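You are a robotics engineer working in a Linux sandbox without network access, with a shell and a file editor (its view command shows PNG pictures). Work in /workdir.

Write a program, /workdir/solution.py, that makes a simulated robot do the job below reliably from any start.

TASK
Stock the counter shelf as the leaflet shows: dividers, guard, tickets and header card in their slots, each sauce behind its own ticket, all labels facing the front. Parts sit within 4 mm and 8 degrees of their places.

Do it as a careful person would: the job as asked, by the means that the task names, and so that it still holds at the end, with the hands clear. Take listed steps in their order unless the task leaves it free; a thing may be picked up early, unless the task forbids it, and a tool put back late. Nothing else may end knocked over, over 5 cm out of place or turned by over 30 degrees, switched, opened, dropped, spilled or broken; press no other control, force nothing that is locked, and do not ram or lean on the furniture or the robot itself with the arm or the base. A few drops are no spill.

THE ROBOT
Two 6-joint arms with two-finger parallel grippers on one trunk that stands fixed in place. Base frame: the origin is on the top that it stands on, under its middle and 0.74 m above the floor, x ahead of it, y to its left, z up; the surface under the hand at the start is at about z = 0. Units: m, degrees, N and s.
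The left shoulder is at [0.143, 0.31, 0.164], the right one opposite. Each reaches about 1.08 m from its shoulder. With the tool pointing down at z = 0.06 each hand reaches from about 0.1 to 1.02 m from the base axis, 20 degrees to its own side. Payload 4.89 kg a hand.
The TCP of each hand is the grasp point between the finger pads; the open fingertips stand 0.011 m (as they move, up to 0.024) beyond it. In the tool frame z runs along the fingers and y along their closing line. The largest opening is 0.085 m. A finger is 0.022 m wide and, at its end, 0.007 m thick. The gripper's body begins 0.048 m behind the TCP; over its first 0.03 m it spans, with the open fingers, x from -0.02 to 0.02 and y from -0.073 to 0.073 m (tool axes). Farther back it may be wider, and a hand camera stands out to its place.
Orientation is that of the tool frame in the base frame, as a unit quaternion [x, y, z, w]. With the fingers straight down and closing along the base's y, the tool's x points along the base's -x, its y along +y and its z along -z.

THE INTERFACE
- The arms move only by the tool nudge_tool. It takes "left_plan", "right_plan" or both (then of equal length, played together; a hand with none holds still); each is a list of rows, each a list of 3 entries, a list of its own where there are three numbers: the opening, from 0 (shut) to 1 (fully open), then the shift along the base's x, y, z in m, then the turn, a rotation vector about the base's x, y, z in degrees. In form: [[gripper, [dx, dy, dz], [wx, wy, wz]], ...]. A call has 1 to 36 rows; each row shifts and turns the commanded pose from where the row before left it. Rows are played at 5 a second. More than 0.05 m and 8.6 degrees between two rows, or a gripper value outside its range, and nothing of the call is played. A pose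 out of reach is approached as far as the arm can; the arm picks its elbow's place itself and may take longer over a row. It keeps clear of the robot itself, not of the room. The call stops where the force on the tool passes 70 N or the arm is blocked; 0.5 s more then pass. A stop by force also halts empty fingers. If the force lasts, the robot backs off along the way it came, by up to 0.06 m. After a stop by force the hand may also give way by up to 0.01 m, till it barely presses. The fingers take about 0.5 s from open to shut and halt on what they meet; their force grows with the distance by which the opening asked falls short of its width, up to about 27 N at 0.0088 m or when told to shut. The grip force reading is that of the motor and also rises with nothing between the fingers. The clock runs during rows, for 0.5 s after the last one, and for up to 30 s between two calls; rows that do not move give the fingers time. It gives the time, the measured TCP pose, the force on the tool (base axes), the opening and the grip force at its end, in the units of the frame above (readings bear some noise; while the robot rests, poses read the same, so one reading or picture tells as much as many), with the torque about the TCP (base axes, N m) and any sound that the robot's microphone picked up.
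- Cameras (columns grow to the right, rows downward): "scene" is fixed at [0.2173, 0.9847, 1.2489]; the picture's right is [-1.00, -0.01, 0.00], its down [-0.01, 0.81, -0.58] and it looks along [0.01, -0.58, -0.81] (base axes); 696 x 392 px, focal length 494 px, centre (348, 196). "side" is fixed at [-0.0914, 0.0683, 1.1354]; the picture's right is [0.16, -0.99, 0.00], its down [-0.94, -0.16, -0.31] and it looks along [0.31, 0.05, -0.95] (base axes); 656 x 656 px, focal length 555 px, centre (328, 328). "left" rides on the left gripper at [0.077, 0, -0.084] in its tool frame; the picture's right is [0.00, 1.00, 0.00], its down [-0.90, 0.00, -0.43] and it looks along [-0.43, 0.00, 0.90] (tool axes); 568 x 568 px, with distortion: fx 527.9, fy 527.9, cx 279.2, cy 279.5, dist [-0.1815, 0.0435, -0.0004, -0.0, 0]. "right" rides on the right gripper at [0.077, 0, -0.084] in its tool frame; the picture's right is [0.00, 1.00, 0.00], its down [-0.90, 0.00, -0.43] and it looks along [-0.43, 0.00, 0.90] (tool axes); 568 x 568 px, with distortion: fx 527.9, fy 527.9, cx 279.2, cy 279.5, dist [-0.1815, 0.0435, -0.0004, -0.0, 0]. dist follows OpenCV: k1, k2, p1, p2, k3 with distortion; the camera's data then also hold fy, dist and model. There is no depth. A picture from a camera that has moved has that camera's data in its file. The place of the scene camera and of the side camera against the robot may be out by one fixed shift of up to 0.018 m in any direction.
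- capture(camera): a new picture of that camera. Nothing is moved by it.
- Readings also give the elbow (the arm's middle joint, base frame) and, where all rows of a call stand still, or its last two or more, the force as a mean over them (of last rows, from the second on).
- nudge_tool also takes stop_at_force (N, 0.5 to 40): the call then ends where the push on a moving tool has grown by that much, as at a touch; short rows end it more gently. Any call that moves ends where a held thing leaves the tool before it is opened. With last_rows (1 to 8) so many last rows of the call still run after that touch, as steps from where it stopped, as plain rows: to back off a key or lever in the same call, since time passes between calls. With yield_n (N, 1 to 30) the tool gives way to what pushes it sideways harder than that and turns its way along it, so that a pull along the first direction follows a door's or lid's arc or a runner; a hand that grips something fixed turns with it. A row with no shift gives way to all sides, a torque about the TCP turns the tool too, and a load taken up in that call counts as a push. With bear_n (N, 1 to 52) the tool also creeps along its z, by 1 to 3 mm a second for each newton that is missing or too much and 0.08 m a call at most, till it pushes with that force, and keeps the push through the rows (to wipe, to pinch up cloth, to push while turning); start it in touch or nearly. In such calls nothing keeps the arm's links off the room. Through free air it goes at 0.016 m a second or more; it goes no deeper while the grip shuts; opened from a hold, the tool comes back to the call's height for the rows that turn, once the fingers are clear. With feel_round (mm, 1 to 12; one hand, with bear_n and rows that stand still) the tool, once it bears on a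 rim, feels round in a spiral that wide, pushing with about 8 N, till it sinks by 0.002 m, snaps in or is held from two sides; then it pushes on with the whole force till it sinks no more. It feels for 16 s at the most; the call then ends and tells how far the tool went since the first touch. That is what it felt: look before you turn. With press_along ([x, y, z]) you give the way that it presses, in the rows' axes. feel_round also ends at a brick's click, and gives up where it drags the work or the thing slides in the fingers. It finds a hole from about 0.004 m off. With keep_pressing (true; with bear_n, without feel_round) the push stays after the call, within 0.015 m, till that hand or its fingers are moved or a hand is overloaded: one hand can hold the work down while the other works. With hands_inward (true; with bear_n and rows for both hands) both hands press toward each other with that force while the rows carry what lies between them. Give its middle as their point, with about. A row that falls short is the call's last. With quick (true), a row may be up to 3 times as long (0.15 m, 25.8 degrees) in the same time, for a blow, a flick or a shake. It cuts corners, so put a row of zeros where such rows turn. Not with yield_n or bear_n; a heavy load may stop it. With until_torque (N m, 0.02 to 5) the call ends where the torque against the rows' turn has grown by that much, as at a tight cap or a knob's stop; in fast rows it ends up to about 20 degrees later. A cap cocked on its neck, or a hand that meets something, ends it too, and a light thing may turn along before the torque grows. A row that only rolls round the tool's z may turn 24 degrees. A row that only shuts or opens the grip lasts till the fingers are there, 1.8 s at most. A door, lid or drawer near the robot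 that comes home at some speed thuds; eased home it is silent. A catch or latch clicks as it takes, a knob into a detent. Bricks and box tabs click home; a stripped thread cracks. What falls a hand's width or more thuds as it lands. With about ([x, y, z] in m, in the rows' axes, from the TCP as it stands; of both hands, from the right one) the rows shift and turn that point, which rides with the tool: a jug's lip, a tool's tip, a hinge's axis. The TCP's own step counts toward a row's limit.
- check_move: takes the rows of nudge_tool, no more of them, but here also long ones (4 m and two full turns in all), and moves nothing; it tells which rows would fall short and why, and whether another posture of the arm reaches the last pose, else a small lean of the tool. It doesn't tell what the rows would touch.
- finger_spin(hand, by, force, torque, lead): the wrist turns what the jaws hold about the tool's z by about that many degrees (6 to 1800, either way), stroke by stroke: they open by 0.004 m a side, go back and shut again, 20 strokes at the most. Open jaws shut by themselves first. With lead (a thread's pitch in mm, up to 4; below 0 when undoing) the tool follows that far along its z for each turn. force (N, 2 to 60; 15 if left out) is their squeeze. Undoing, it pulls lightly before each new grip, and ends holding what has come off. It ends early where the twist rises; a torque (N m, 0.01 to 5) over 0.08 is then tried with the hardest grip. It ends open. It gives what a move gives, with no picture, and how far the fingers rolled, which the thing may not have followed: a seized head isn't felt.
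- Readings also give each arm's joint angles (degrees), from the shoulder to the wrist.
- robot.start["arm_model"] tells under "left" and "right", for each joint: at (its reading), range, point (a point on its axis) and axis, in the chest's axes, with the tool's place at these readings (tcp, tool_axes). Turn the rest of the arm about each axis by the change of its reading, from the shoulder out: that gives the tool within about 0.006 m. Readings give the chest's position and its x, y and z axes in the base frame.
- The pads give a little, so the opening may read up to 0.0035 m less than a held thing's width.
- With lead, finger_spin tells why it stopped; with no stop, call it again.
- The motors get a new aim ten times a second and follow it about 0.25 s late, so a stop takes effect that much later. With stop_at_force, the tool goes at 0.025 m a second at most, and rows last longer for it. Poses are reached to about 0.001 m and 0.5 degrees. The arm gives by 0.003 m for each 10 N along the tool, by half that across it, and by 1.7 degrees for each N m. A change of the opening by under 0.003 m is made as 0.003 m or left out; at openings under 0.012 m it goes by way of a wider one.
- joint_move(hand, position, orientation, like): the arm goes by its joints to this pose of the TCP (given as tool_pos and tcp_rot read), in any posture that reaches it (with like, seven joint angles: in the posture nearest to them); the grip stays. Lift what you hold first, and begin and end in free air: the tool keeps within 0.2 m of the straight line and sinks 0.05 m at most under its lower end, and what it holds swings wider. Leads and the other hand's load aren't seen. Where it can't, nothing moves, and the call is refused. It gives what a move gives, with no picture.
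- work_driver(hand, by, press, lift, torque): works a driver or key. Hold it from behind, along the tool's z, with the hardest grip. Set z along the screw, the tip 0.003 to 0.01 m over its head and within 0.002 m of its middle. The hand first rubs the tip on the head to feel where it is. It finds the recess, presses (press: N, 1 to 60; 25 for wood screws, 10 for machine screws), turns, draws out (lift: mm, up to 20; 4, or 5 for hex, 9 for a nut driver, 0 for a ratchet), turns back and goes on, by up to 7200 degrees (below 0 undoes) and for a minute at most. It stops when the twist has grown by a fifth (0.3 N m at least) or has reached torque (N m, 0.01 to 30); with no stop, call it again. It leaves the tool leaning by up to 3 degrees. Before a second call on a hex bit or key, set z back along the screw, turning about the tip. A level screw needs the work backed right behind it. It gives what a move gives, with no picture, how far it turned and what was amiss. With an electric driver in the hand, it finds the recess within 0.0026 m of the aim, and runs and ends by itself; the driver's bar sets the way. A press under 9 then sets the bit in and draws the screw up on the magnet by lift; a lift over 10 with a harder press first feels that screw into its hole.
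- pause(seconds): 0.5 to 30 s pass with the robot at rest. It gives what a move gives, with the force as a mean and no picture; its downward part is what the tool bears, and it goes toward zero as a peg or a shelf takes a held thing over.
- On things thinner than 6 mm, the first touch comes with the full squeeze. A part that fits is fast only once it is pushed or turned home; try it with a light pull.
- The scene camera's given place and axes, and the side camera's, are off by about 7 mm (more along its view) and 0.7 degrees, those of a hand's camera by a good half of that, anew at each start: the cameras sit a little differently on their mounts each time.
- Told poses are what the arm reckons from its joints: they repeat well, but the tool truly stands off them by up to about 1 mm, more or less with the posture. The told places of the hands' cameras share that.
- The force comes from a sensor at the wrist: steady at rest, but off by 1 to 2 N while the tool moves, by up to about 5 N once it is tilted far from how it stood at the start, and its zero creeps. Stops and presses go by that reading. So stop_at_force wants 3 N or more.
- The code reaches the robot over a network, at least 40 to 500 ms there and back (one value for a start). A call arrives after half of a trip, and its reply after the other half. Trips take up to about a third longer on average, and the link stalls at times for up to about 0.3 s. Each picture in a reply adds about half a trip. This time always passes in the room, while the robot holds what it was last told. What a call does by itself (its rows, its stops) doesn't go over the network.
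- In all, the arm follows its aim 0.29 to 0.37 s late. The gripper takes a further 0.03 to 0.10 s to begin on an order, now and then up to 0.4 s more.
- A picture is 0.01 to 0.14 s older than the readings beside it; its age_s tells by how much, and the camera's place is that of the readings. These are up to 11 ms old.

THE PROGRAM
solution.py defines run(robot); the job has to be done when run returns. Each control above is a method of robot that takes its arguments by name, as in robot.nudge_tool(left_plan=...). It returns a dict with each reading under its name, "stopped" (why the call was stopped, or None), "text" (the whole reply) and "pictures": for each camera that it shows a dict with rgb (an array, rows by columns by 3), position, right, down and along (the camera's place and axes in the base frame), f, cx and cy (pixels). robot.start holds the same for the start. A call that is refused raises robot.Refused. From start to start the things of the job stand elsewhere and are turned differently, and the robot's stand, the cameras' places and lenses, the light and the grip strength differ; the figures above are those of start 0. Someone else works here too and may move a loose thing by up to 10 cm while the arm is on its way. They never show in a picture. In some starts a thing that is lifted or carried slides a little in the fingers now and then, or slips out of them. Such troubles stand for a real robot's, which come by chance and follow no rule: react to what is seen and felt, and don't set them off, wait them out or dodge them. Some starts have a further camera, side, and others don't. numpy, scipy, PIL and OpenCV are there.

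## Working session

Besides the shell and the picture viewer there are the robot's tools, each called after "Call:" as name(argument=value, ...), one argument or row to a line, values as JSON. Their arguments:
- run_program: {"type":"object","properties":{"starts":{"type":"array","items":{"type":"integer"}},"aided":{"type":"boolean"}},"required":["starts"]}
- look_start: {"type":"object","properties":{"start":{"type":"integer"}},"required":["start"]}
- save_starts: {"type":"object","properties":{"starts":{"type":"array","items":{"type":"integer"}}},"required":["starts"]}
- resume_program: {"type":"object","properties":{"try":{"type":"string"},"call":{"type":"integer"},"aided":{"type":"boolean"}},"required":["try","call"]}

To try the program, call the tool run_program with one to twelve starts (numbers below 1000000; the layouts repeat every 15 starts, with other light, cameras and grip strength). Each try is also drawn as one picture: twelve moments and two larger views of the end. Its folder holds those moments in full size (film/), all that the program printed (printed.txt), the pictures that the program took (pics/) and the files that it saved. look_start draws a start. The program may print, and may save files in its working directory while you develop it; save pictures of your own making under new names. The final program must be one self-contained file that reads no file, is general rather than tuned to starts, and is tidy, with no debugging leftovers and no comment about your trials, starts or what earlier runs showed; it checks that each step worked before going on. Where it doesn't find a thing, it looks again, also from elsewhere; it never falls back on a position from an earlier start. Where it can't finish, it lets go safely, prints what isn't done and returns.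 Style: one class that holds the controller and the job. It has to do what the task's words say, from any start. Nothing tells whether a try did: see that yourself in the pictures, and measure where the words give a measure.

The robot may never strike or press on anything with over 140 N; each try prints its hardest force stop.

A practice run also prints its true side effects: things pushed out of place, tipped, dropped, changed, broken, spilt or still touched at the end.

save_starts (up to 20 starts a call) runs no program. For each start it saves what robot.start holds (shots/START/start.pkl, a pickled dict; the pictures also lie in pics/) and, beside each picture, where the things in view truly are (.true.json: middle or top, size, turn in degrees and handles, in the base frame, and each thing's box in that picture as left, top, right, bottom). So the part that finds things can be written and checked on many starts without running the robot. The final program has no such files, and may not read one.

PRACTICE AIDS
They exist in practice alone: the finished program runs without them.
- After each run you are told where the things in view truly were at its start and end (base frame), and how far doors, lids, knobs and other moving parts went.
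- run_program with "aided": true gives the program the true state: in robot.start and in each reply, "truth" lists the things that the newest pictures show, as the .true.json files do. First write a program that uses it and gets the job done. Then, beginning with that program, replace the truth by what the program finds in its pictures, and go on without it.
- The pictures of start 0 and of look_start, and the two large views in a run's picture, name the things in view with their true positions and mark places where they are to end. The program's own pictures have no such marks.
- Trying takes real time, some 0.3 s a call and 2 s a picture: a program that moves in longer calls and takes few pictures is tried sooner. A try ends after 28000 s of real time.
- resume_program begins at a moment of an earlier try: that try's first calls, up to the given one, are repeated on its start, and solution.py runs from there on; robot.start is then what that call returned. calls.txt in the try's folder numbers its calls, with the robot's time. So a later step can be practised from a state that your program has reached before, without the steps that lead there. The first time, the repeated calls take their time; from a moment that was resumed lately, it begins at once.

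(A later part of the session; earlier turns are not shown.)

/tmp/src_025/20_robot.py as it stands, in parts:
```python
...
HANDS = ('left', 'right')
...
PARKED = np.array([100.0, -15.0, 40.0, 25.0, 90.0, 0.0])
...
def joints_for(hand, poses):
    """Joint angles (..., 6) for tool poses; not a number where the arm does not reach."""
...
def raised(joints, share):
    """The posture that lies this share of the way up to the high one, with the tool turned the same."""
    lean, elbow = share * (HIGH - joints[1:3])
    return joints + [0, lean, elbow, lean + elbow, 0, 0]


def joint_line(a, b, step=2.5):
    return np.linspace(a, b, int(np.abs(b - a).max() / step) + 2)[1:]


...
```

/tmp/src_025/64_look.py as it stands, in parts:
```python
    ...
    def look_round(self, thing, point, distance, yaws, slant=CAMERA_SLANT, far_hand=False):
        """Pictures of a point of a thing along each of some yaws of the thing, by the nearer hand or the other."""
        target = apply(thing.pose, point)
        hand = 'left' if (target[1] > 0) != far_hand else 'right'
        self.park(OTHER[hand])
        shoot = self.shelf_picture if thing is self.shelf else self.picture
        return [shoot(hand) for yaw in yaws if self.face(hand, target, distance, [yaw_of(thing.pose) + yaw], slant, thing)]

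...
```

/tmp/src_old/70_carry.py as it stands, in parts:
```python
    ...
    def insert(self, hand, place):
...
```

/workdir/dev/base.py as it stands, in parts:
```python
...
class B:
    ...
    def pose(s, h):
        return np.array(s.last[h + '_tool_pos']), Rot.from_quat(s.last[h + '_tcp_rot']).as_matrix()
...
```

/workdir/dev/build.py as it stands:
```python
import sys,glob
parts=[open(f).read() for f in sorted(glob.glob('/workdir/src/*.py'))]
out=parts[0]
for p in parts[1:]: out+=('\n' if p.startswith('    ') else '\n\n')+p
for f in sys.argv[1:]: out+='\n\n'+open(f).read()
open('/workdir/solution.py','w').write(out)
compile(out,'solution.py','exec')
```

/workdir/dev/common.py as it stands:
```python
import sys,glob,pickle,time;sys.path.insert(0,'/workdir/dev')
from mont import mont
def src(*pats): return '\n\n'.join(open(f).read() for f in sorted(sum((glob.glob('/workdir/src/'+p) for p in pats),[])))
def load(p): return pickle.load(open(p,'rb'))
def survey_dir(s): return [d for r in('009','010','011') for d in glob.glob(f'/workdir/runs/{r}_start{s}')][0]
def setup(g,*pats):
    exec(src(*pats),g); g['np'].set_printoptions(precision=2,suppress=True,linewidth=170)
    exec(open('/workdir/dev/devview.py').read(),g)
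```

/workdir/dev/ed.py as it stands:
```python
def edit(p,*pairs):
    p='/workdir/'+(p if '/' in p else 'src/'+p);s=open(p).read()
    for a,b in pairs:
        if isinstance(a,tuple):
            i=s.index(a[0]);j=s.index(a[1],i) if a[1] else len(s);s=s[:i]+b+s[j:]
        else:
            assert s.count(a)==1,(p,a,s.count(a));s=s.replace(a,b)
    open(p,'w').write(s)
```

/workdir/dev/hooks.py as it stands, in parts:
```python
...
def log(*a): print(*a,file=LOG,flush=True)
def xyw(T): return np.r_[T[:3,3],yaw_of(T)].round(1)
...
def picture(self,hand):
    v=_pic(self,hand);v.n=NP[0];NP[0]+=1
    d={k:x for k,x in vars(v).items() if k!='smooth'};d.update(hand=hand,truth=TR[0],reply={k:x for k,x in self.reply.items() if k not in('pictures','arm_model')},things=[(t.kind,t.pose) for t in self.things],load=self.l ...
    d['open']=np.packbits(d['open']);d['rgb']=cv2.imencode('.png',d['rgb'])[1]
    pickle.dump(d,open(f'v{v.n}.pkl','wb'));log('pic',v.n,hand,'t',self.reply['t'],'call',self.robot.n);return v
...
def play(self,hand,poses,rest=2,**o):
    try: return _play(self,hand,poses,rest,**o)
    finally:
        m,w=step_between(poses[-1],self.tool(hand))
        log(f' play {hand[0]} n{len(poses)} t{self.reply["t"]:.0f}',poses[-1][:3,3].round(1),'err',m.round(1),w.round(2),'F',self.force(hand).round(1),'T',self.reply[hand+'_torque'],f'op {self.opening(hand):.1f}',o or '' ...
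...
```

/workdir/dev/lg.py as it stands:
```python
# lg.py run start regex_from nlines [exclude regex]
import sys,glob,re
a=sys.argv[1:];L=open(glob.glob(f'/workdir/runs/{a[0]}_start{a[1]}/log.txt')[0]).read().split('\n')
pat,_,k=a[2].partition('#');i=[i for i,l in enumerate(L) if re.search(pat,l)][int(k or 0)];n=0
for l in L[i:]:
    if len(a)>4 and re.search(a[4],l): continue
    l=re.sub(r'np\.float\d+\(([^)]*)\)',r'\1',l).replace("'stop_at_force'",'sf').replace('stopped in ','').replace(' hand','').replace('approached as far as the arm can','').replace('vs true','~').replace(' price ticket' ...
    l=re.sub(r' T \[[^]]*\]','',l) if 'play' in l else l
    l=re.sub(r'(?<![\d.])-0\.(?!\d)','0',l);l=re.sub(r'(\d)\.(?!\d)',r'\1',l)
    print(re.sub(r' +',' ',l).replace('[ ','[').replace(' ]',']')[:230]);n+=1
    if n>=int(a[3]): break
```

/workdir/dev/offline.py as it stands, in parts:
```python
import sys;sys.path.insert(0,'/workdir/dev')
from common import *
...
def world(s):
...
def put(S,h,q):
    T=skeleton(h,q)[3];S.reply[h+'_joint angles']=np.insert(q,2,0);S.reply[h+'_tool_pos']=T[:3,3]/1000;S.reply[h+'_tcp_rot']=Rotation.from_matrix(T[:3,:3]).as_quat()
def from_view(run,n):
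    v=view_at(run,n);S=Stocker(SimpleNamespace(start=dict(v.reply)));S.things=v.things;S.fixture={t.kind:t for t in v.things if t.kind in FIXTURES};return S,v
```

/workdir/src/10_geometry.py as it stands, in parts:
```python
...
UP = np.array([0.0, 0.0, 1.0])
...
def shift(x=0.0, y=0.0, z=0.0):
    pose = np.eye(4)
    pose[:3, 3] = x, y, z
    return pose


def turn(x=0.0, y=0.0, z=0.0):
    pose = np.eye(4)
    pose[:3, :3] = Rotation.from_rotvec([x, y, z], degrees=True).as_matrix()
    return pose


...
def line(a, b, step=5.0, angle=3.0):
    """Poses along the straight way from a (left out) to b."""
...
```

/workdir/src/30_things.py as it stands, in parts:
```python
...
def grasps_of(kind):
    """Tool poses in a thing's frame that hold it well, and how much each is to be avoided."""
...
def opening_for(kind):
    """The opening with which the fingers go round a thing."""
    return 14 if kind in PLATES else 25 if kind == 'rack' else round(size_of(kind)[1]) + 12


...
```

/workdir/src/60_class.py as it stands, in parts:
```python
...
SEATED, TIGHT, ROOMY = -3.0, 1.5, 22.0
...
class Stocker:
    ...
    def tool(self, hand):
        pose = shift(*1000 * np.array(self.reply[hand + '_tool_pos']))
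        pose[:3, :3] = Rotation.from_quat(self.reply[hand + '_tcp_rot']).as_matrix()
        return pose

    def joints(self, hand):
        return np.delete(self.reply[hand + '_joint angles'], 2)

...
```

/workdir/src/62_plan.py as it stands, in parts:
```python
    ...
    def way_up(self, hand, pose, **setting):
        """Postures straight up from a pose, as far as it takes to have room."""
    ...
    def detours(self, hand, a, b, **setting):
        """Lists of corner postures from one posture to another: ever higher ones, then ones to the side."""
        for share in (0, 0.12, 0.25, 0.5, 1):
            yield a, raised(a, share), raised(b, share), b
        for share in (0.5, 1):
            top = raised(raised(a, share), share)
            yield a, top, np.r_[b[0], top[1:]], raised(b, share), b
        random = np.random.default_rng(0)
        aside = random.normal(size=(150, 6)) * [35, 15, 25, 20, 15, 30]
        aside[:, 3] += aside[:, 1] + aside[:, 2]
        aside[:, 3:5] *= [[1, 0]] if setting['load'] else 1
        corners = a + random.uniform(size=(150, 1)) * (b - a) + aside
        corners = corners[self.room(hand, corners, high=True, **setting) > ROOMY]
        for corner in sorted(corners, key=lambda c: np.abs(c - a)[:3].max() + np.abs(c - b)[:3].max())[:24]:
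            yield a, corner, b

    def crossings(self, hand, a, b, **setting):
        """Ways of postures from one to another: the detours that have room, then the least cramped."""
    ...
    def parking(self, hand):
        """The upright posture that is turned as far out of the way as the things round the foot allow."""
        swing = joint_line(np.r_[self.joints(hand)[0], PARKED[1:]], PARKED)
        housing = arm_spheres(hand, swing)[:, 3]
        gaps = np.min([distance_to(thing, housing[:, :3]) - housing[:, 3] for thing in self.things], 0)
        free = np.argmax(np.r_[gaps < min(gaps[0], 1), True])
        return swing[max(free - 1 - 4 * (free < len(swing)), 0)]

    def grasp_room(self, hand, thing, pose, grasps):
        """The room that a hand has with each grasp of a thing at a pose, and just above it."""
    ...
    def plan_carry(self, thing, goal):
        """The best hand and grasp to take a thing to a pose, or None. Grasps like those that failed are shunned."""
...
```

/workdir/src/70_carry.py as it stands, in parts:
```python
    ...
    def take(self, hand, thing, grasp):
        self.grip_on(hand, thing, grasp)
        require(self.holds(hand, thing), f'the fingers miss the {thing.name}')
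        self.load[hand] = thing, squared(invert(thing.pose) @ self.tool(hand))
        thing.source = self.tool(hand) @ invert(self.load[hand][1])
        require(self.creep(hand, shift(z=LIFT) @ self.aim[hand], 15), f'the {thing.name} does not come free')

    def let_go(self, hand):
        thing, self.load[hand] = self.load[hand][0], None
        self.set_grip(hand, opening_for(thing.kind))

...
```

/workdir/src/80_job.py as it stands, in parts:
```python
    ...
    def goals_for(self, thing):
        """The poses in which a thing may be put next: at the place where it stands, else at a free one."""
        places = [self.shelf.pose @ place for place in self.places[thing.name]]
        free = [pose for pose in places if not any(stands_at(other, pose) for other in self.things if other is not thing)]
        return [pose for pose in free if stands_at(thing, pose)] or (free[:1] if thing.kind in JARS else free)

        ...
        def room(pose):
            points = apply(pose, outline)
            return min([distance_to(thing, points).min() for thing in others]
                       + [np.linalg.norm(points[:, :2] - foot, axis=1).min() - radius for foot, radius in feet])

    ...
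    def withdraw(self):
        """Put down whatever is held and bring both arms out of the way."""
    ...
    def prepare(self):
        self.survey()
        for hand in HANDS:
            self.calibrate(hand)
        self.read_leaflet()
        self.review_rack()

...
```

View /tmp/m.png

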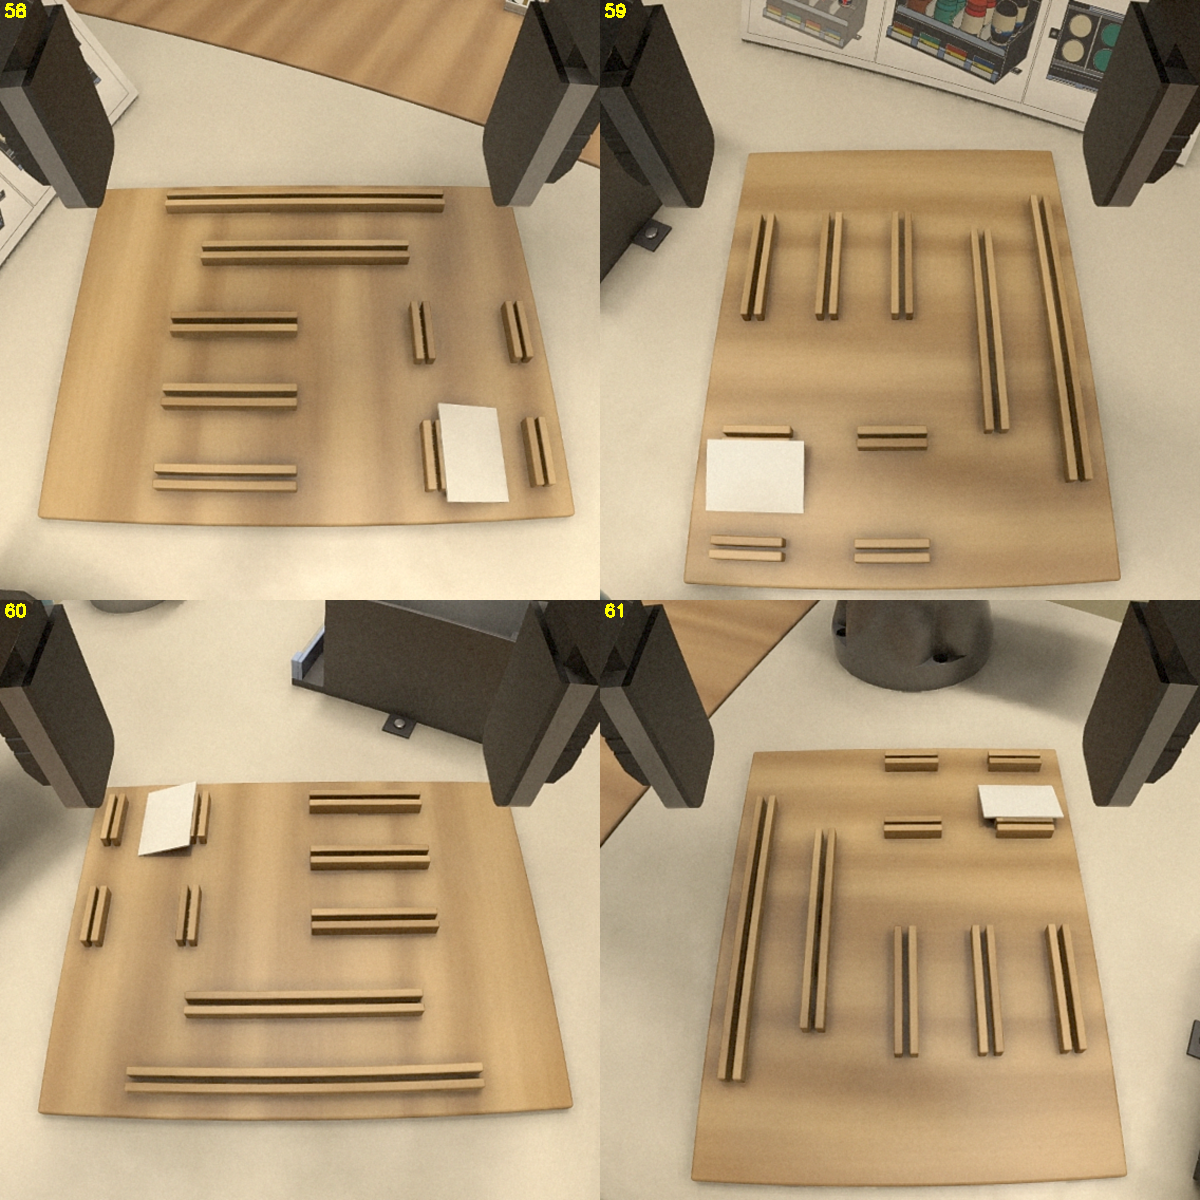

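```bash
cd /workdir; cat > /tmp/a.py <<'E'
import sys;sys.path.insert(0,'/workdir/dev')
from offline import *
S,v=from_view('026_start54',49);h='left'
T=v.tool.copy();T[:3,3]=[177,-366.4,199.5];put(S,h,joints_for(h,T));S.aim[h]=T
t=min((t for t in S.things if t.kind=='ticket'),key=lambda t:np.linalg.norm(t.pose[:2,3]-[177,-374]))
print(S.joints('right'),S.joints(h),S.parking(h))
for z in (8,109):
    t.pose[2,3]=z
    st=dict(opening=12,load=None)
    up=S.way_up(h,T,**st);print(z,len(up),S.room(h,up,**st),S.room(h,up,high=True,**st),len(list(islice(S.crossings(h,up[-1],S.parking(h),**st),3))))
    full=joints_for(h,np.array([shift(z=z)@T for z in range(-120,260,12)]));print(S.room(h,full,**st).round(1))
E
python3 /tmp/a.py; python3 dev/lg.py 026 58 '> deliver header' 40 'refit|face' | cut -c1-170
```

```text
[100.4 -14.6  39.6  24.8  90.2   0.2] [ 69.78  34.15  72.89 123.79  83.35 -22.36] [100. -15.  40.  25.  90.   0.]
8 1 [37.] [37.] 0
[ 8.4  5.4  5.6  8.8 13.3 19.1 25.1 32.8 37.  37.  37.  37.  37.  37.  37.  37.  37.  37.  37.  37.  37.  37.  37.  37.  37.  37.  37.  37.  37.  37.  37.  37. ]
109 1 [25.66] [25.66] 0
[-12.2  -7.2   3.1   3.9   3.9   4.    4.1   4.2   5.3  14.4  25.7  37.   37.   37.   37.   37.   37.   37.   37.   37.   37.   37.   37.   37.   37.   37.   37.   37.
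  37.   37.   37.   37. ]
> deliver header right tilt 0 at [0 0 59] t 398.9 call 174
 play r n19 t405 [317.1 -500.1 127.7] err [0.2 -0.3 0] [0.12 0.11 -0.01] F [0.2 0.1 1.5] op 13.9 
pic 37 right t 404.9 call 177
< measure [v37] header = 0.78 [317.1 -494 8.4 4.3] 
 play r n5 t408 [317.1 -494.1 107.7] err [-0.1 -0.2 0.9] [-0.16 -0.24 -0.06] F [0.2 0.3 1.1] op 13.9 {sf: 8} 
 play r n9 t411 [317.1 -494.1 67.7] err [-0.1 -0.3 0.2] [-0.16 -0.24 -0.06] F [0.4 0.4 1.1] op 13.9 {sf: 6} 
 play r n1 t413 [317.1 -494.1 67.7] err [0 -0.5 0.3] [-0.27 -0.24 -0.06] F [0.8 -1.2 1.3] op 2.7 
 play r n5 t416 [317.1 -494.1 87.7] err [0.3 0.3 0.7] [-0.16 -0.24 -0.06] F [0.1 0 -0.3] op 2.7 {sf: 15} 
 play r n43 t427 [410 -128.6 251] err [0.1 -0.3 0.8] [0.14 0.05 -0.32] F [0.6 0.2 1.2] op 2.7 
 play l n39 t438 [231.8 -128.8 372.9] err [-0.6 0.8 0.8] [-0.11 0.17 -0.03] F [-0.7 0.2 -1.1] op 85.2 
pic 38 right t 437.6 call 188
pic 39 left t 437.6 call 189
 finger -2.35
< sight right 0.57 = True [407.5 -128.9 193.2 -90.3] grasp [-0.1 2.6 58.6 -0.1 -0.3 0]
> seat_plate right [410 -128.6 150.4 -90] t 437.6 call 189
 play r n3 t441 [412.6 -128.5 237] err [0.3 -0.1 0.7] [0.21 -0.02 -0.31] F [-0.3 -0.3 1] op 2.7 {sf: 4} 
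 play r n1 t442 [412.4 -128.4 234] err [0.5 -0.3 0.5] [0.01 0.2 -0.13] F [0.4 -0.1 1.4] op 2.7 {sf: 4} 
 play r n1 t444 [412.1 -128.2 232] err [0.6 -0.5 0.4] [0.21 0.18 0.04] F [-0.2 -0.4 1] op 2.7 {sf: 4} 
 play r n1 t446 [412 -128 230] err [0.2 -0.3 0.7] [0.42 0.16 -0.27] F [0 0.1 0.7] op 2.7 {sf: 4} 
 play r n1 t447 [412.5 -128.2 228] err [0.1 0 0.5] [-0.11 0.05 -0.09] F [0.3 -0.1 0.7] op 2.7 {sf: 4} 
 play r n17 t449 [412.5 -128.2 202.5] err [-0.9 0 22.4] [-0.19 0.3 0.07] F [-1 -0.3 0.7] op 2.7 {sf: 3} row 5 (right): touch 
 play r n15 t450 [411.6 -128.2 203] err [0.5 -0.1 22.5] [0.08 -0.08 0.08] F [-1.2 0.3 1.3] op 3.2 {sf: 3} row 3 (right): touch 
< push_home = False height 16.5
 play r n1 t471 [412.1 -128.3 225.5] err [-1.3 -1 -14.1] [0.81 -0.65 -0.08] F [-2.3 0.4 0.1] op 3.2 {'bear_n': 6, 'feel_round': 3, 'press_along': [0, 0, -1]} 
 play r n6 t473 [410.8 -129.3 203] err [-0.1 0 6.9] [-0.49 -0.16 -0.16] F [-0.4 0.3 1.4] op 3.2 {sf: 8} row 6 (right): touch 
< push_home = True height 0.9
< seat_plate = True [1 -1.2 0.9 0.8 -0.2 0.2]
 play r n1 t476 [410.7 -129.3 209.9] err [-0.1 0 0] [0 0 0.49] F [0 -0.3 0.8] op 13.9 
 play r n9 t479 [410.7 -129.3 250.9] err [0 -0.2 0.1] [0 0 0.49] F [0.3 -0.4 0.7] op 13.9 {sf: 8} 
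pic 40 left t 478.8 call 201
< check_place header = True done True [0 -0.1 -1.2 0.9 -0.1 0] 
 play l n25 t486 [-99 290 687.8] err [-0.5 0.8 0.8] [0.01 0.16 0.18] F [-0.8 -0.4 -0.5] op 85.2 
 play r n5 t489 [410.7 -129.3 274.9] err [0.1 -0.2 -0.3] [0 0 0.49] F [0.1 -0.4 0.6] op 13.9 {sf: 12} 
> deliver guard right tilt 0 at [20 0 38] t 488.6 call 205
 play r n22 t496 [340.4 -543.6 105.9] err [0.1 -0.4 0.6] [-0.05 0.01 0.56] F [0.1 0.1 1.2] op 13.9 
pic 41 right t 495.6 call 208
< measure [v41] guard = 0.70 [320.1 -540.3 8.1 4.3] 
 play r n5 t499 [339.9 -536.2 85.8] err [0.5 -0.5 1] [-0.11 -0.09 0.43] F [0.2 -0.3 1.7] op 13.9 {sf: 8} 
 play r n9 t502 [339.9 -536.2 45.8] err [0.1 -0.3 1.3] [-0.11 -0.09 0.32] F [-0.1 -0.1 1.6] op 13.9 {sf: 6} 
 play r n1 t504 [339.9 -536.2 45.8] err [0.1 -0.2 1.4] [-0.11 -0.09 0.21] F [-0.1 0.4 1.9] op 3.2 
```

```bash
cd /workdir; grep -n "^    rack\|< survey\|calibrate\|measure" runs/026_start58/log.txt | cut -c1-150 | head -32; cat > /tmp/a.py <<'E'
import sys;sys.path.insert(0,'/workdir/dev')
from offline import *
S,v=from_view('026_start54',49);h='left'
T=v.tool.copy();T[:3,3]=[177,-366.4,199.5];put(S,h,joints_for(h,T));S.aim[h]=T
st=dict(opening=12,load=None);a=S.joints(h);b=S.parking(h)
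for c in list(S.detours(h,a,b,**st))[:12]:
    J=np.concatenate([joint_line(*p) for p in zip(c,c[1:])]);r=S.room(h,J,high=True,**st);print(len(c),r.min().round(1),J[r.argmin()],r[[0,-1]])
for lean in (34,25,15,5,-5,-15): print(lean,S.room(h,np.array([raised(np.r_[hd,a[1:]],(34.15-lean)/46.15) for hd in range(50,101,5)]),**st).round())
E
python3 /tmp/a.py
```

```text
36:< survey = None 
38:    rack [ 321.4 -547.8    0.     3.8] 
49:> calibrate left t 49.4 call 34
66:< calibrate left = None [-2.   -0.39 -1.68 -0.26  0.07 -0.14] shelf [ 338.4 -130.5    0.1   -0.1]
67:> calibrate right t 108.4 call 52
84:< calibrate right = None [-3.24 -1.57 -0.05  0.27 -0.41  0.07] shelf [ 337.6 -128.6    0.1   -0. ]
107:< measure [v21,v22,v23,v24] divider = 0.95 [ 358.7 -442.7    8.2    3.8] 
110:< measure [v21,v22,v23,v24] divider = 0.87 [ 355.4 -395.     8.2    3.8] 
113:< measure [v21,v22,v23,v24] divider = 0.83 [ 352.1 -346.9    8.2    3.8] 
116:< measure [v21,v22,v23,v24] guard = 0.90 [ 320.4 -545.     8.1    3.8] 
119:< measure [v21,v22,v23,v24] header = 0.85 [ 317.1 -500.     8.3    3.8] 
122:< measure [v21,v22,v23,v24] peanut ticket = 0.82 [ 178.7 -449.     8.2  -86.2] 
125:< measure [v21,v22,v23,v24] sesame ticket = 0.90 [ 240.3 -445.     8.3  -86.2] 
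128:< measure [v21,v22,v23,v24] hot pot ticket = 0.85 [ 173.  -371.1    8.1  -86.1] 
131:< measure [v21,v22,v23,v24] oyster ticket = 0.86 [ 235.2 -367.     8.3  -86.2] 
133:    rack [ 321.3 -545.4    0.     4. ] 
149:< measure [v25] divider = 0.97 [ 358.8 -443.6    8.1    3.8] 
192:< measure [v29] divider = 0.83 [ 354.9 -392.8    8.2    4.3] 
231:< measure [v33] divider = 0.87 [ 352.2 -343.7    8.3    4.2] 
272:< measure [v37] header = 0.78 [ 317.1 -494.     8.4    4.3] 
316:< measure [v41] guard = 0.70 [ 320.1 -540.3    8.1    4.3] 
361:< measure [v45] sesame ticket = 0.91 [ 241.4 -443.6    8.2  -85.4] 
405:< measure [v49] oyster ticket = 0.98 [ 235.3 -365.9    8.2  -85.9] 
471:< measure [v54,v55,v56,v57] peanut ticket = 0.79 [ 214.6 -446.5    8.4  -86.3] 
474:< measure [v54,v55,v56,v57] hot pot ticket = 0.83 [ 209.  -367.9    8.2  -86.2] 
476:    rack [ 356.5 -540.4    0.     3.9] 
485:< measure [v58] peanut ticket = 0.86 [ 215.7 -449.1    8.4  -86.2] 
528:< measure [v62] hot pot ticket = 1.00 [ 210.2 -369.9    8.2  -86. ] 
622:< measure [v70] oyster = 0.73 [344.5 120.4   4.  -38.3] 
673:< measure [v75] oyster = 0.76 [ 326.3  196.7    4.  -132.7] 
723:< measure [v80] hot pot = 0.86 [192.4  85.2   4.1  -4.5] 
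773:< measure [v85] hot pot = 0.84 [268.3 102.8   4.1 -62.6] 
4 -130.0 [90.18  0.97 50.69 57.11 87.84 -7.27] [37. 37.]
4 -120.7 [89.93 -0.22 53.49 58.85 87.78 -7.45] [37. 37.]
4 -107.1 [89.61 -1.58 56.48 60.66 87.71 -7.69] [37. 37.]
4 -75.9 [89.93 -5.31 61.48 61.76 87.78 -7.45] [37. 37.]
4 -7.3 [ 95.35 -12.    72.    62.58  88.98  -3.44] [37. 37.]
5 -140.2 [100.    -3.21  68.81  78.82  84.75 -17.65] [37. 37.]
5 -67.3 [ 95.35 -12.    72.    76.75  83.35 -22.36] [37. 37.]
3 -107.9 [88.96 -0.84 53.13 64.35 82.87 -7.78] [37. 37.]
3 -34.7 [ 83.8   -1.68  48.74  65.74  85.2  -64.68] [37. 37.]
3 -135.7 [102.42   2.76  54.18  71.79  84.63  -5.19] [30.71 37.  ]
3 -103.9 [88.8  -1.4  55.72 62.3  90.06 -8.2 ] [37. 37.]
3 -131.3 [89.89  2.55 49.27 56.73 82.14 -6.47] [33.5 37. ]
34 [ 37.  37.  37.  37.  37. -70. -96. -39. -31.  37. -32.]
25 [37. 37. 37. 37. 37. 37. 37. 37. 37. 37. -2.]
15 [ 37.  37.  37.  37.  37.  37.  37.  15. -10. -37. -72.]
5 [  37.   37.   37.   37.   37.   37.   37.   37.  -12.  -78. -126.]
-5 [  37.   37.   37.   37.   37.   37.   37.   10.  -41.  -75. -139.]
-15 [ 37.  37.  37.  37.  37.  37.  37.  28. -11.  -5.  19.]
```

```bash
cd /workdir; cat > dev/parks.py <<'E'
# can an arm always park from above any grasp?
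import sys;sys.path.insert(0,'/workdir/dev')
from offline import *
rng=np.random.default_rng(1)
for n in map(int,sys.argv[1:]):
    S,job=world(n);bad=[];tot=0;t0=time.time()
    for h in HANDS: put(S,h,PARKED)
    for h in HANDS: put(S,h,S.parking(h))
    for h in HANDS:
        home=S.joints(h)
        for t in job:
            G,c=grasps_of(t.kind)
            for pose in (t.pose,t.place):
                ok=np.flatnonzero((S.grasp_room(h,t,pose,G)>TIGHT)&(c<7))
                for k in rng.permutation(ok)[:3]:
                    st=dict(opening=rng.choice([14,85]) if 0 else opening_for(t.kind),load=None)
                    T=shift(z=rng.uniform(40,120))@pose@G[k];q=joints_for(h,T)
                    if not np.isfinite(q).all() or S.room(h,q[None],**st)[0]<0: continue
                    put(S,h,q);up=S.way_up(h,T,**st);tot+=1
                    if next(S.crossings(h,up[-1],S.parking(h),**st),None) is None: bad.append((h[0],t.kind,up[-1].round().astype(int).tolist(),S.room(h,up[-1:],high=True,**st).round().item()))
                    put(S,h,home)
    print(n,len(bad),'of',tot,bad[:5],round(time.time()-t0),flush=True)
E
(python3 dev/parks.py 9 0 5 > /tmp/m1.txt 2>&1 & python3 dev/parks.py 13 6 14 > /tmp/m2.txt 2>&1; wait); cat /tmp/m1.txt /tmp/m2.txt
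```

```text
9 16 of 194 [('l', 'divider', [61, 58, 29, 87, 90, -123], 27.0), ('l', 'ticket', [69, 36, 76, 128, 83, 157], 25.0), ('l', 'ticket', [70, 38, 67, 114, 87, 157], 28.0), ('l', 'ticket', [68, 33, 84, 141, 79, 157], 34.0), ('l', 'ticket', [66, 41, 63, 112, 86, -27], 27.0)] 21
0 12 of 191 [('l', 'ticket', [75, 19, 97, 125, 89, -7], 30.0), ('r', 'ticket', [66, 23, 92, 123, 86, 157], 24.0), ('r', 'ticket', [66, 22, 94, 124, 86, 156], 24.0), ('r', 'oyster', [67, 53, 35, 90, 110, 86], 37.0), ('r', 'oyster', [64, 52, 37, 90, 100, 84], 37.0)] 20
5 11 of 179 [('l', 'ticket', [67, 40, 72, 139, 89, -2], 34.0), ('l', 'ticket', [68, 50, 47, 106, 90, -2], 25.0), ('l', 'ticket', [67, 31, 89, 146, 89, -2], 26.0), ('l', 'ticket', [67, 38, 69, 116, 90, -2], 24.0), ('r', 'sesame', [70, 49, 40, 87, 100, 107], 37.0)] 17
13 12 of 177 [('l', 'divider', [63, 47, 51, 102, 98, -113], 23.0), ('l', 'divider', [65, 47, 54, 107, 107, -112], 23.0), ('l', 'ticket', [68, 54, 39, 102, 87, 163], 23.0), ('l', 'ticket', [69, 56, 35, 100, 87, 163], 28.0), ('l', 'ticket', [68, 53, 42, 104, 87, 162], 22.0)] 19
6 17 of 189 [('l', 'divider', [68, 47, 52, 105, 107, -109], 31.0), ('l', 'divider', [60, 51, 43, 93, 90, -115], 29.0), ('l', 'header', [70, 57, 32, 92, 99, -106], 20.0), ('l', 'ticket', [71, 27, 85, 121, 88, -14], 33.0), ('l', 'ticket', [65, 25, 92, 134, 84, 160], 26.0)] 20
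14 11 of 190 [('l', 'header', [62, 50, 43, 93, 90, 87], 32.0), ('l', 'ticket', [69, 36, 71, 117, 91, 4], 25.0), ('l', 'ticket', [69, 38, 67, 115, 91, 3], 28.0), ('l', 'ticket', [64, 35, 72, 117, 90, -1], 27.0), ('r', 'hot pot', [63, 50, 38, 84, 99, -66], 37.0)] 19
```

```bash
cd /workdir; cat > /tmp/e.py <<'E'
import sys;sys.path.insert(0,'/workdir/dev')
from ed import edit
edit('62_plan.py',
 ('''then ones to the side."""''','''one with the arm upright, then some aside."""'''),
 ("""        random = np.random.default_rng(0)
""","""        for share in (0.5, 1):
            yield a, raised(a, share), np.r_[a[0], PARKED[1:]], np.r_[b[0], PARKED[1:]], raised(b, share), b
        random = np.random.default_rng(0)
"""))
E
python3 /tmp/e.py; (python3 dev/parks.py 9 0 5 1 2 3 4 7 > /tmp/m1.txt 2>&1 & python3 dev/parks.py 13 6 14 8 10 11 12 > /tmp/m2.txt 2>&1; wait); cat /tmp/m1.txt /tmp/m2.txt
```

```text
9 0 of 194 [] 13
0 0 of 191 [] 13
5 0 of 179 [] 11
1 0 of 192 [] 12
2 0 of 195 [] 12
3 0 of 196 [] 12
4 0 of 195 [] 13
7 0 of 192 [] 11
13 0 of 177 [] 12
6 0 of 189 [] 12
14 0 of 190 [] 13
8 0 of 194 [] 12
10 0 of 189 [] 12
11 0 of 198 [] 12
12 0 of 198 [] 13
```

```bash
cd /workdir; cat > /tmp/e.py <<'E'
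import sys;sys.path.insert(0,'/workdir/dev')
from ed import edit
edit('dev/hooks.py',("    d['open']=np.packbits","    d['state']=dict(things=self.things,mount=self.mount,aim=self.aim,grip=self.grip,rack_home=self.rack_home,places=self.places,call=self.robot.n)\n    d['open']=np.packbits"))
E
python3 /tmp/e.py; cat > dev/hooks_scatter.py <<'E'
def work(self):
    self.prepare();rng=np.random.default_rng(int(abs(self.fixture['rack'].pose[0,3])*1000))
    T=[t for t in self.things if t.kind=='ticket'];D=[t for t in self.things if t.kind=='divider'];B=[t for t in self.things if t.kind in('guard','header')]
    k=rng.integers(2);todo=[T[k],T[3-k],D[rng.integers(3)],B[rng.integers(2)]]
    for t in todo:
        try:
            p=self.plan_carry(t,self.goals_for(t)[0])
            if not p: continue
            self.take(p.hand,t,p.grasp);s=rng.choice([-1,1]);up=rng.uniform(5,30)
            pose=t.pose@shift(rng.normal()*1,s*rng.uniform(1.5,4),up)@turn(x=rng.normal()*2)
            self.play(p.hand,line(self.aim[p.hand],pose@self.load[p.hand][1]));self.let_go(p.hand);last=t.pose;t.pose=t.source
            self.withdraw();V=self.look_round(t,40*UP,380,(-135,-45,45,135))
            log('DROP',t.name,[v.n for v in V],xyw(last),[x for x in TR[0] if t.kind in x['name'] and np.linalg.norm(1000*np.array(x['centre'])-t.pose[:3,3])<75 and x['tilt']>3])
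        except RuntimeError as e: log('!!',e);self.withdraw()
Stocker.work=work
E
python3 dev/build.py dev/hooks.py dev/hooks_scatter.py
```

```text
(no output)
```

Call:
run_program(
  starts=[2,3,4,7,12,14],
  aided=true,
)

```text
start 2: the program ran to its end; ended at 437 s after 201 calls; force stops 0; side effects: none; picture: runs/027_start2/film.png
truly, at the start (base frame, m): shelf divider middle [0.252, -0.125, 0.032], turned -1.0 degrees; shelf divider middle [0.251, -0.173, 0.032], turned -1.0 degrees; shelf divider middle [0.25, -0.221, 0.032], turned -1.0 degrees; front guard middle [0.204, -0.319, 0.022], turned -1.0 degrees; header card middle [0.204, -0.274, 0.046], turned -1.0 degrees; peanut butter price ticket middle [0.07, -0.212, 0.028], turned -91.0 degrees; sesame paste price ticket middle [0.132, -0.213, 0.028], turned -91.0 degrees; hot pot dip price ticket middle [0.072, -0.134, 0.028], turned -91.0 degrees; oyster sauce price ticket middle [0.134, -0.135, 0.028], turned -91.0 degrees; small sesame paste jar middle [0.312, 0.565, 0.044], turned -66.0 degrees; small peanut butter jar middle [0.278, 0.495, 0.044], turned -151.0 degrees; small hot pot dip jar middle [0.244, 0.425, 0.052], turned -41.0 degrees; small peanut butter jar middle [0.382, 0.531, 0.044], turned 164.0 degrees; small sesame paste jar middle [0.348, 0.461, 0.044], turned -136.0 degrees; small hot pot dip jar middle [0.314, 0.391, 0.052], turned -101.0 degrees; small oyster sauce bottle middle [0.418, 0.427, 0.063], turned -171.0 degrees
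truly, at the end (base frame, m): shelf divider middle [0.25, -0.147, 0.021], turned -1.0 degrees; shelf divider middle [0.251, -0.172, 0.032], turned -1.0 degrees; shelf divider middle [0.25, -0.218, 0.032], turned -1.0 degrees; front guard middle [0.204, -0.319, 0.022], turned -1.0 degrees; header card middle [0.206, -0.244, 0.04], turned -1.0 degrees; peanut butter price ticket middle [0.091, -0.247, 0.015], turned -104.0 degrees; sesame paste price ticket middle [0.133, -0.199, 0.028], turned -91.0 degrees; hot pot dip price ticket middle [0.072, -0.134, 0.028], turned -91.0 degrees; oyster sauce price ticket middle [0.16, -0.135, 0.009], turned -91.0 degrees; small sesame paste jar middle [0.312, 0.565, 0.044], turned -66.0 degrees; small peanut butter jar middle [0.278, 0.495, 0.044], turned -151.0 degrees; small hot pot dip jar middle [0.244, 0.425, 0.052], turned -41.0 degrees; small peanut butter jar middle [0.382, 0.531, 0.044], turned 164.0 degrees; small sesame paste jar middle [0.348, 0.461, 0.044], turned -136.0 degrees; small hot pot dip jar middle [0.314, 0.391, 0.052], turned -101.0 degrees; small oyster sauce bottle middle [0.418, 0.427, 0.063], turned -171.0 degrees

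start 3: the program ran to its end; ended at 355 s after 173 calls; force stops 0; side effects: none; picture: runs/027_start3/film.png
truly, at the start (base frame, m): shelf divider middle [0.418, -0.19, 0.032], turned -16.0 degrees; shelf divider middle [0.405, -0.236, 0.032], turned -16.0 degrees; shelf divider middle [0.391, -0.282, 0.032], turned -16.0 degrees; front guard middle [0.32, -0.364, 0.022], turned -16.0 degrees; header card middle [0.333, -0.321, 0.046], turned -16.0 degrees; peanut butter price ticket middle [0.22, -0.226, 0.028], turned -106.0 degrees; sesame paste price ticket middle [0.28, -0.243, 0.028], turned -106.0 degrees; hot pot dip price ticket middle [0.242, -0.151, 0.028], turned -106.0 degrees; oyster sauce price ticket middle [0.302, -0.168, 0.028], turned -106.0 degrees; small sesame paste jar middle [0.325, 0.477, 0.044], turned -29.0 degrees; small peanut butter jar middle [0.34, 0.401, 0.044], turned -114.0 degrees; small hot pot dip jar middle [0.356, 0.324, 0.052], turned -4.0 degrees; small peanut butter jar middle [0.402, 0.493, 0.044], turned -159.0 degrees; small sesame paste jar middle [0.417, 0.416, 0.044], turned -99.0 degrees; small hot pot dip jar middle [0.432, 0.339, 0.052], turned -64.0 degrees; small oyster sauce bottle middle [0.494, 0.431, 0.063], turned -134.0 degrees
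truly, at the end (base frame, m): shelf divider middle [0.418, -0.19, 0.032], turned -16.0 degrees; shelf divider middle [0.399, -0.257, 0.021], turned -16.0 degrees; shelf divider middle [0.391, -0.282, 0.032], turned -16.0 degrees; front guard middle [0.32, -0.365, 0.022], turned -16.0 degrees; header card middle [0.333, -0.321, 0.046], turned -16.0 degrees; peanut butter price ticket middle [0.22, -0.226, 0.028], turned -106.0 degrees; sesame paste price ticket middle [0.278, -0.241, 0.039], turned -106.0 degrees; hot pot dip price ticket middle [0.239, -0.15, 0.039], turned -105.0 degrees; oyster sauce price ticket middle [0.302, -0.168, 0.028], turned -106.0 degrees; small sesame paste jar middle [0.325, 0.477, 0.044], turned -29.0 degrees; small peanut butter jar middle [0.34, 0.401, 0.044], turned -114.0 degrees; small hot pot dip jar middle [0.356, 0.324, 0.052], turned -4.0 degrees; small peanut butter jar middle [0.402, 0.493, 0.044], turned -159.0 degrees; small sesame paste jar middle [0.417, 0.416, 0.044], turned -99.0 degrees; small hot pot dip jar middle [0.432, 0.339, 0.052], turned -64.0 degrees; small oyster sauce bottle middle [0.494, 0.431, 0.063], turned -134.0 degrees

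start 4: the program ran to its end; ended at 356 s after 172 calls; force stops 0; side effects: none; picture: runs/027_start4/film.png
truly, at the start (base frame, m): shelf divider middle [0.345, -0.156, 0.032], turned -10.0 degrees; shelf divider middle [0.337, -0.203, 0.032], turned -10.0 degrees; shelf divider middle [0.328, -0.251, 0.032], turned -10.0 degrees; front guard middle [0.266, -0.34, 0.022], turned -10.0 degrees; header card middle [0.274, -0.296, 0.046], turned -10.0 degrees; peanut butter price ticket middle [0.152, -0.213, 0.028], turned -100.0 degrees; sesame paste price ticket middle [0.213, -0.224, 0.028], turned -100.0 degrees; hot pot dip price ticket middle [0.166, -0.136, 0.028], turned -100.0 degrees; oyster sauce price ticket middle [0.227, -0.147, 0.028], turned -100.0 degrees; small sesame paste jar middle [0.27, 0.505, 0.044], turned -36.0 degrees; small peanut butter jar middle [0.274, 0.427, 0.044], turned -121.0 degrees; small hot pot dip jar middle [0.279, 0.35, 0.052], turned -11.0 degrees; small peanut butter jar middle [0.347, 0.51, 0.044], turned -166.0 degrees; small sesame paste jar middle [0.352, 0.432, 0.044], turned -106.0 degrees; small hot pot dip jar middle [0.357, 0.354, 0.052], turned -71.0 degrees; small oyster sauce bottle middle [0.43, 0.437, 0.063], turned -141.0 degrees
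truly, at the end (base frame, m): shelf divider middle [0.345, -0.156, 0.032], turned -10.0 degrees; shelf divider middle [0.336, -0.204, 0.032], turned -10.0 degrees; shelf divider middle [0.324, -0.251, 0.032], turned -10.0 degrees; front guard middle [0.266, -0.34, 0.022], turned -10.0 degrees; header card middle [0.274, -0.296, 0.046], turned -10.0 degrees; peanut butter price ticket middle [0.152, -0.213, 0.028], turned -100.0 degrees; sesame paste price ticket middle [0.211, -0.224, 0.028], turned -100.0 degrees; hot pot dip price ticket middle [0.196, -0.136, 0.009], turned -91.0 degrees; oyster sauce price ticket middle [0.226, -0.147, 0.028], turned -100.0 degrees; small sesame paste jar middle [0.27, 0.505, 0.044], turned -36.0 degrees; small peanut butter jar middle [0.274, 0.427, 0.044], turned -121.0 degrees; small hot pot dip jar middle [0.279, 0.35, 0.052], turned -11.0 degrees; small peanut butter jar middle [0.347, 0.51, 0.044], turned -166.0 degrees; small sesame paste jar middle [0.352, 0.432, 0.044], turned -106.0 degrees; small hot pot dip jar middle [0.357, 0.354, 0.052], turned -71.0 degrees; small oyster sauce bottle middle [0.43, 0.437, 0.063], turned -141.0 degrees

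start 7: the program ran to its end; ended at 482 s after 205 calls; force stops 0; side effects: none; picture: runs/027_start7/film.png
truly, at the start (base frame, m): shelf divider middle [0.416, -0.378, 0.032], turned -14.0 degrees; shelf divider middle [0.404, -0.425, 0.032], turned -14.0 degrees; shelf divider middle [0.392, -0.471, 0.032], turned -14.0 degrees; front guard middle [0.324, -0.556, 0.022], turned -14.0 degrees; header card middle [0.335, -0.512, 0.046], turned -14.0 degrees; peanut butter price ticket middle [0.219, -0.421, 0.028], turned -104.0 degrees; sesame paste price ticket middle [0.279, -0.436, 0.028], turned -104.0 degrees; hot pot dip price ticket middle [0.239, -0.345, 0.028], turned -104.0 degrees; oyster sauce price ticket middle [0.299, -0.36, 0.028], turned -104.0 degrees; small sesame paste jar middle [0.169, 0.293, 0.044], turned -36.0 degrees; small peanut butter jar middle [0.175, 0.215, 0.044], turned -121.0 degrees; small hot pot dip jar middle [0.181, 0.137, 0.052], turned -11.0 degrees; small peanut butter jar middle [0.247, 0.299, 0.044], turned -166.0 degrees; small sesame paste jar middle [0.253, 0.221, 0.044], turned -106.0 degrees; small hot pot dip jar middle [0.259, 0.143, 0.052], turned -71.0 degrees; small oyster sauce bottle middle [0.331, 0.227, 0.063], turned -141.0 degrees
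truly, at the end (base frame, m): shelf divider middle [0.412, -0.4, 0.021], turned -15.0 degrees; shelf divider middle [0.404, -0.427, 0.032], turned -15.0 degrees; shelf divider middle [0.392, -0.473, 0.032], turned -15.0 degrees; front guard middle [0.323, -0.558, 0.022], turned -15.0 degrees; header card middle [0.326, -0.546, 0.032], turned -15.0 degrees; peanut butter price ticket middle [0.219, -0.421, 0.028], turned -105.0 degrees; sesame paste price ticket middle [0.254, -0.43, 0.009], turned -105.0 degrees; hot pot dip price ticket middle [0.245, -0.347, 0.035], turned -105.0 degrees; oyster sauce price ticket middle [0.299, -0.361, 0.028], turned -105.0 degrees; small sesame paste jar middle [0.169, 0.293, 0.044], turned -36.0 degrees; small peanut butter jar middle [0.175, 0.215, 0.044], turned -121.0 degrees; small hot pot dip jar middle [0.181, 0.137, 0.052], turned -11.0 degrees; small peanut butter jar middle [0.247, 0.299, 0.044], turned -166.0 degrees; small sesame paste jar middle [0.253, 0.221, 0.044], turned -106.0 degrees; small hot pot dip jar middle [0.259, 0.143, 0.052], turned -71.0 degrees; small oyster sauce bottle middle [0.331, 0.227, 0.063], turned -141.0 degrees

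start 12: the program ran to its end; ended at 476 s after 201 calls; force stops 0; side effects: none; picture: runs/027_start12/film.png
truly, at the start (base frame, m): shelf divider middle [0.416, -0.318, 0.032], turned -15.0 degrees; shelf divider middle [0.404, -0.365, 0.032], turned -15.0 degrees; shelf divider middle [0.392, -0.411, 0.032], turned -15.0 degrees; front guard middle [0.323, -0.495, 0.022], turned -15.0 degrees; header card middle [0.335, -0.452, 0.046], turned -15.0 degrees; peanut butter price ticket middle [0.219, -0.36, 0.028], turned -105.0 degrees; sesame paste price ticket middle [0.279, -0.375, 0.028], turned -105.0 degrees; hot pot dip price ticket middle [0.239, -0.284, 0.028], turned -105.0 degrees; oyster sauce price ticket middle [0.299, -0.3, 0.028], turned -105.0 degrees; small sesame paste jar middle [0.278, 0.428, 0.044], turned -61.0 degrees; small peanut butter jar middle [0.25, 0.355, 0.044], turned -146.0 degrees; small hot pot dip jar middle [0.222, 0.282, 0.052], turned -36.0 degrees; small peanut butter jar middle [0.35, 0.4, 0.044], turned 169.0 degrees; small sesame paste jar middle [0.323, 0.327, 0.044], turned -131.0 degrees; small hot pot dip jar middle [0.295, 0.254, 0.052], turned -96.0 degrees; small oyster sauce bottle middle [0.396, 0.3, 0.063], turned -166.0 degrees
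truly, at the end (base frame, m): shelf divider middle [0.416, -0.32, 0.032], turned -15.0 degrees; shelf divider middle [0.409, -0.345, 0.021], turned -15.0 degrees; shelf divider middle [0.392, -0.412, 0.032], turned -15.0 degrees; front guard middle [0.323, -0.496, 0.022], turned -15.0 degrees; header card middle [0.324, -0.485, 0.033], turned -15.0 degrees; peanut butter price ticket middle [0.219, -0.361, 0.028], turned -105.0 degrees; sesame paste price ticket middle [0.255, -0.36, 0.009], turned -110.0 degrees; hot pot dip price ticket middle [0.21, -0.275, 0.006], turned -105.0 degrees; oyster sauce price ticket middle [0.299, -0.301, 0.028], turned -105.0 degrees; small sesame paste jar middle [0.278, 0.428, 0.044], turned -61.0 degrees; small peanut butter jar middle [0.25, 0.355, 0.044], turned -146.0 degrees; small hot pot dip jar middle [0.222, 0.282, 0.052], turned -36.0 degrees; small peanut butter jar middle [0.35, 0.4, 0.044], turned 169.0 degrees; small sesame paste jar middle [0.323, 0.327, 0.044], turned -131.0 degrees; small hot pot dip jar middle [0.295, 0.254, 0.052], turned -96.0 degrees; small oyster sauce bottle middle [0.396, 0.3, 0.063], turned -166.0 degrees

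start 14: the program ran to its end; ended at 379 s after 172 calls; force stops 0; side effects: none; picture: runs/027_start14/film.png
truly, at the start (base frame, m): shelf divider middle [0.341, -0.194, 0.032], turned 25.0 degrees; shelf divider middle [0.361, -0.237, 0.032], turned 25.0 degrees; shelf divider middle [0.382, -0.281, 0.032], turned 25.0 degrees; front guard middle [0.383, -0.389, 0.022], turned 25.0 degrees; header card middle [0.364, -0.349, 0.046], turned 25.0 degrees; peanut butter price ticket middle [0.216, -0.352, 0.028], turned -65.0 degrees; sesame paste price ticket middle [0.272, -0.325, 0.028], turned -65.0 degrees; hot pot dip price ticket middle [0.183, -0.281, 0.028], turned -65.0 degrees; oyster sauce price ticket middle [0.239, -0.255, 0.028], turned -65.0 degrees; small sesame paste jar middle [0.402, 0.477, 0.044], turned -65.0 degrees; small peanut butter jar middle [0.369, 0.406, 0.044], turned -150.0 degrees; small hot pot dip jar middle [0.336, 0.335, 0.052], turned -40.0 degrees; small peanut butter jar middle [0.473, 0.444, 0.044], turned 165.0 degrees; small sesame paste jar middle [0.44, 0.373, 0.044], turned -135.0 degrees; small hot pot dip jar middle [0.407, 0.302, 0.052], turned -100.0 degrees; small oyster sauce bottle middle [0.511, 0.341, 0.063], turned -170.0 degrees
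truly, at the end (base frame, m): shelf divider middle [0.341, -0.194, 0.032], turned 25.0 degrees; shelf divider middle [0.361, -0.237, 0.032], turned 25.0 degrees; shelf divider middle [0.392, -0.302, 0.016], turned 25.0 degrees; front guard middle [0.383, -0.389, 0.022], turned 25.0 degrees; header card middle [0.364, -0.348, 0.046], turned 25.0 degrees; peanut butter price ticket middle [0.216, -0.352, 0.028], turned -65.0 degrees; sesame paste price ticket middle [0.253, -0.336, 0.015], turned -65.0 degrees; hot pot dip price ticket middle [0.207, -0.268, 0.009], turned -63.0 degrees; oyster sauce price ticket middle [0.239, -0.255, 0.028], turned -65.0 degrees; small sesame paste jar middle [0.402, 0.477, 0.044], turned -65.0 degrees; small peanut butter jar middle [0.369, 0.406, 0.044], turned -150.0 degrees; small hot pot dip jar middle [0.336, 0.335, 0.052], turned -40.0 degrees; small peanut butter jar middle [0.473, 0.444, 0.044], turned 165.0 degrees; small sesame paste jar middle [0.44, 0.373, 0.044], turned -135.0 degrees; small hot pot dip jar middle [0.407, 0.302, 0.052], turned -100.0 degrees; small oyster sauce bottle middle [0.511, 0.341, 0.063], turned -170.0 degrees
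```

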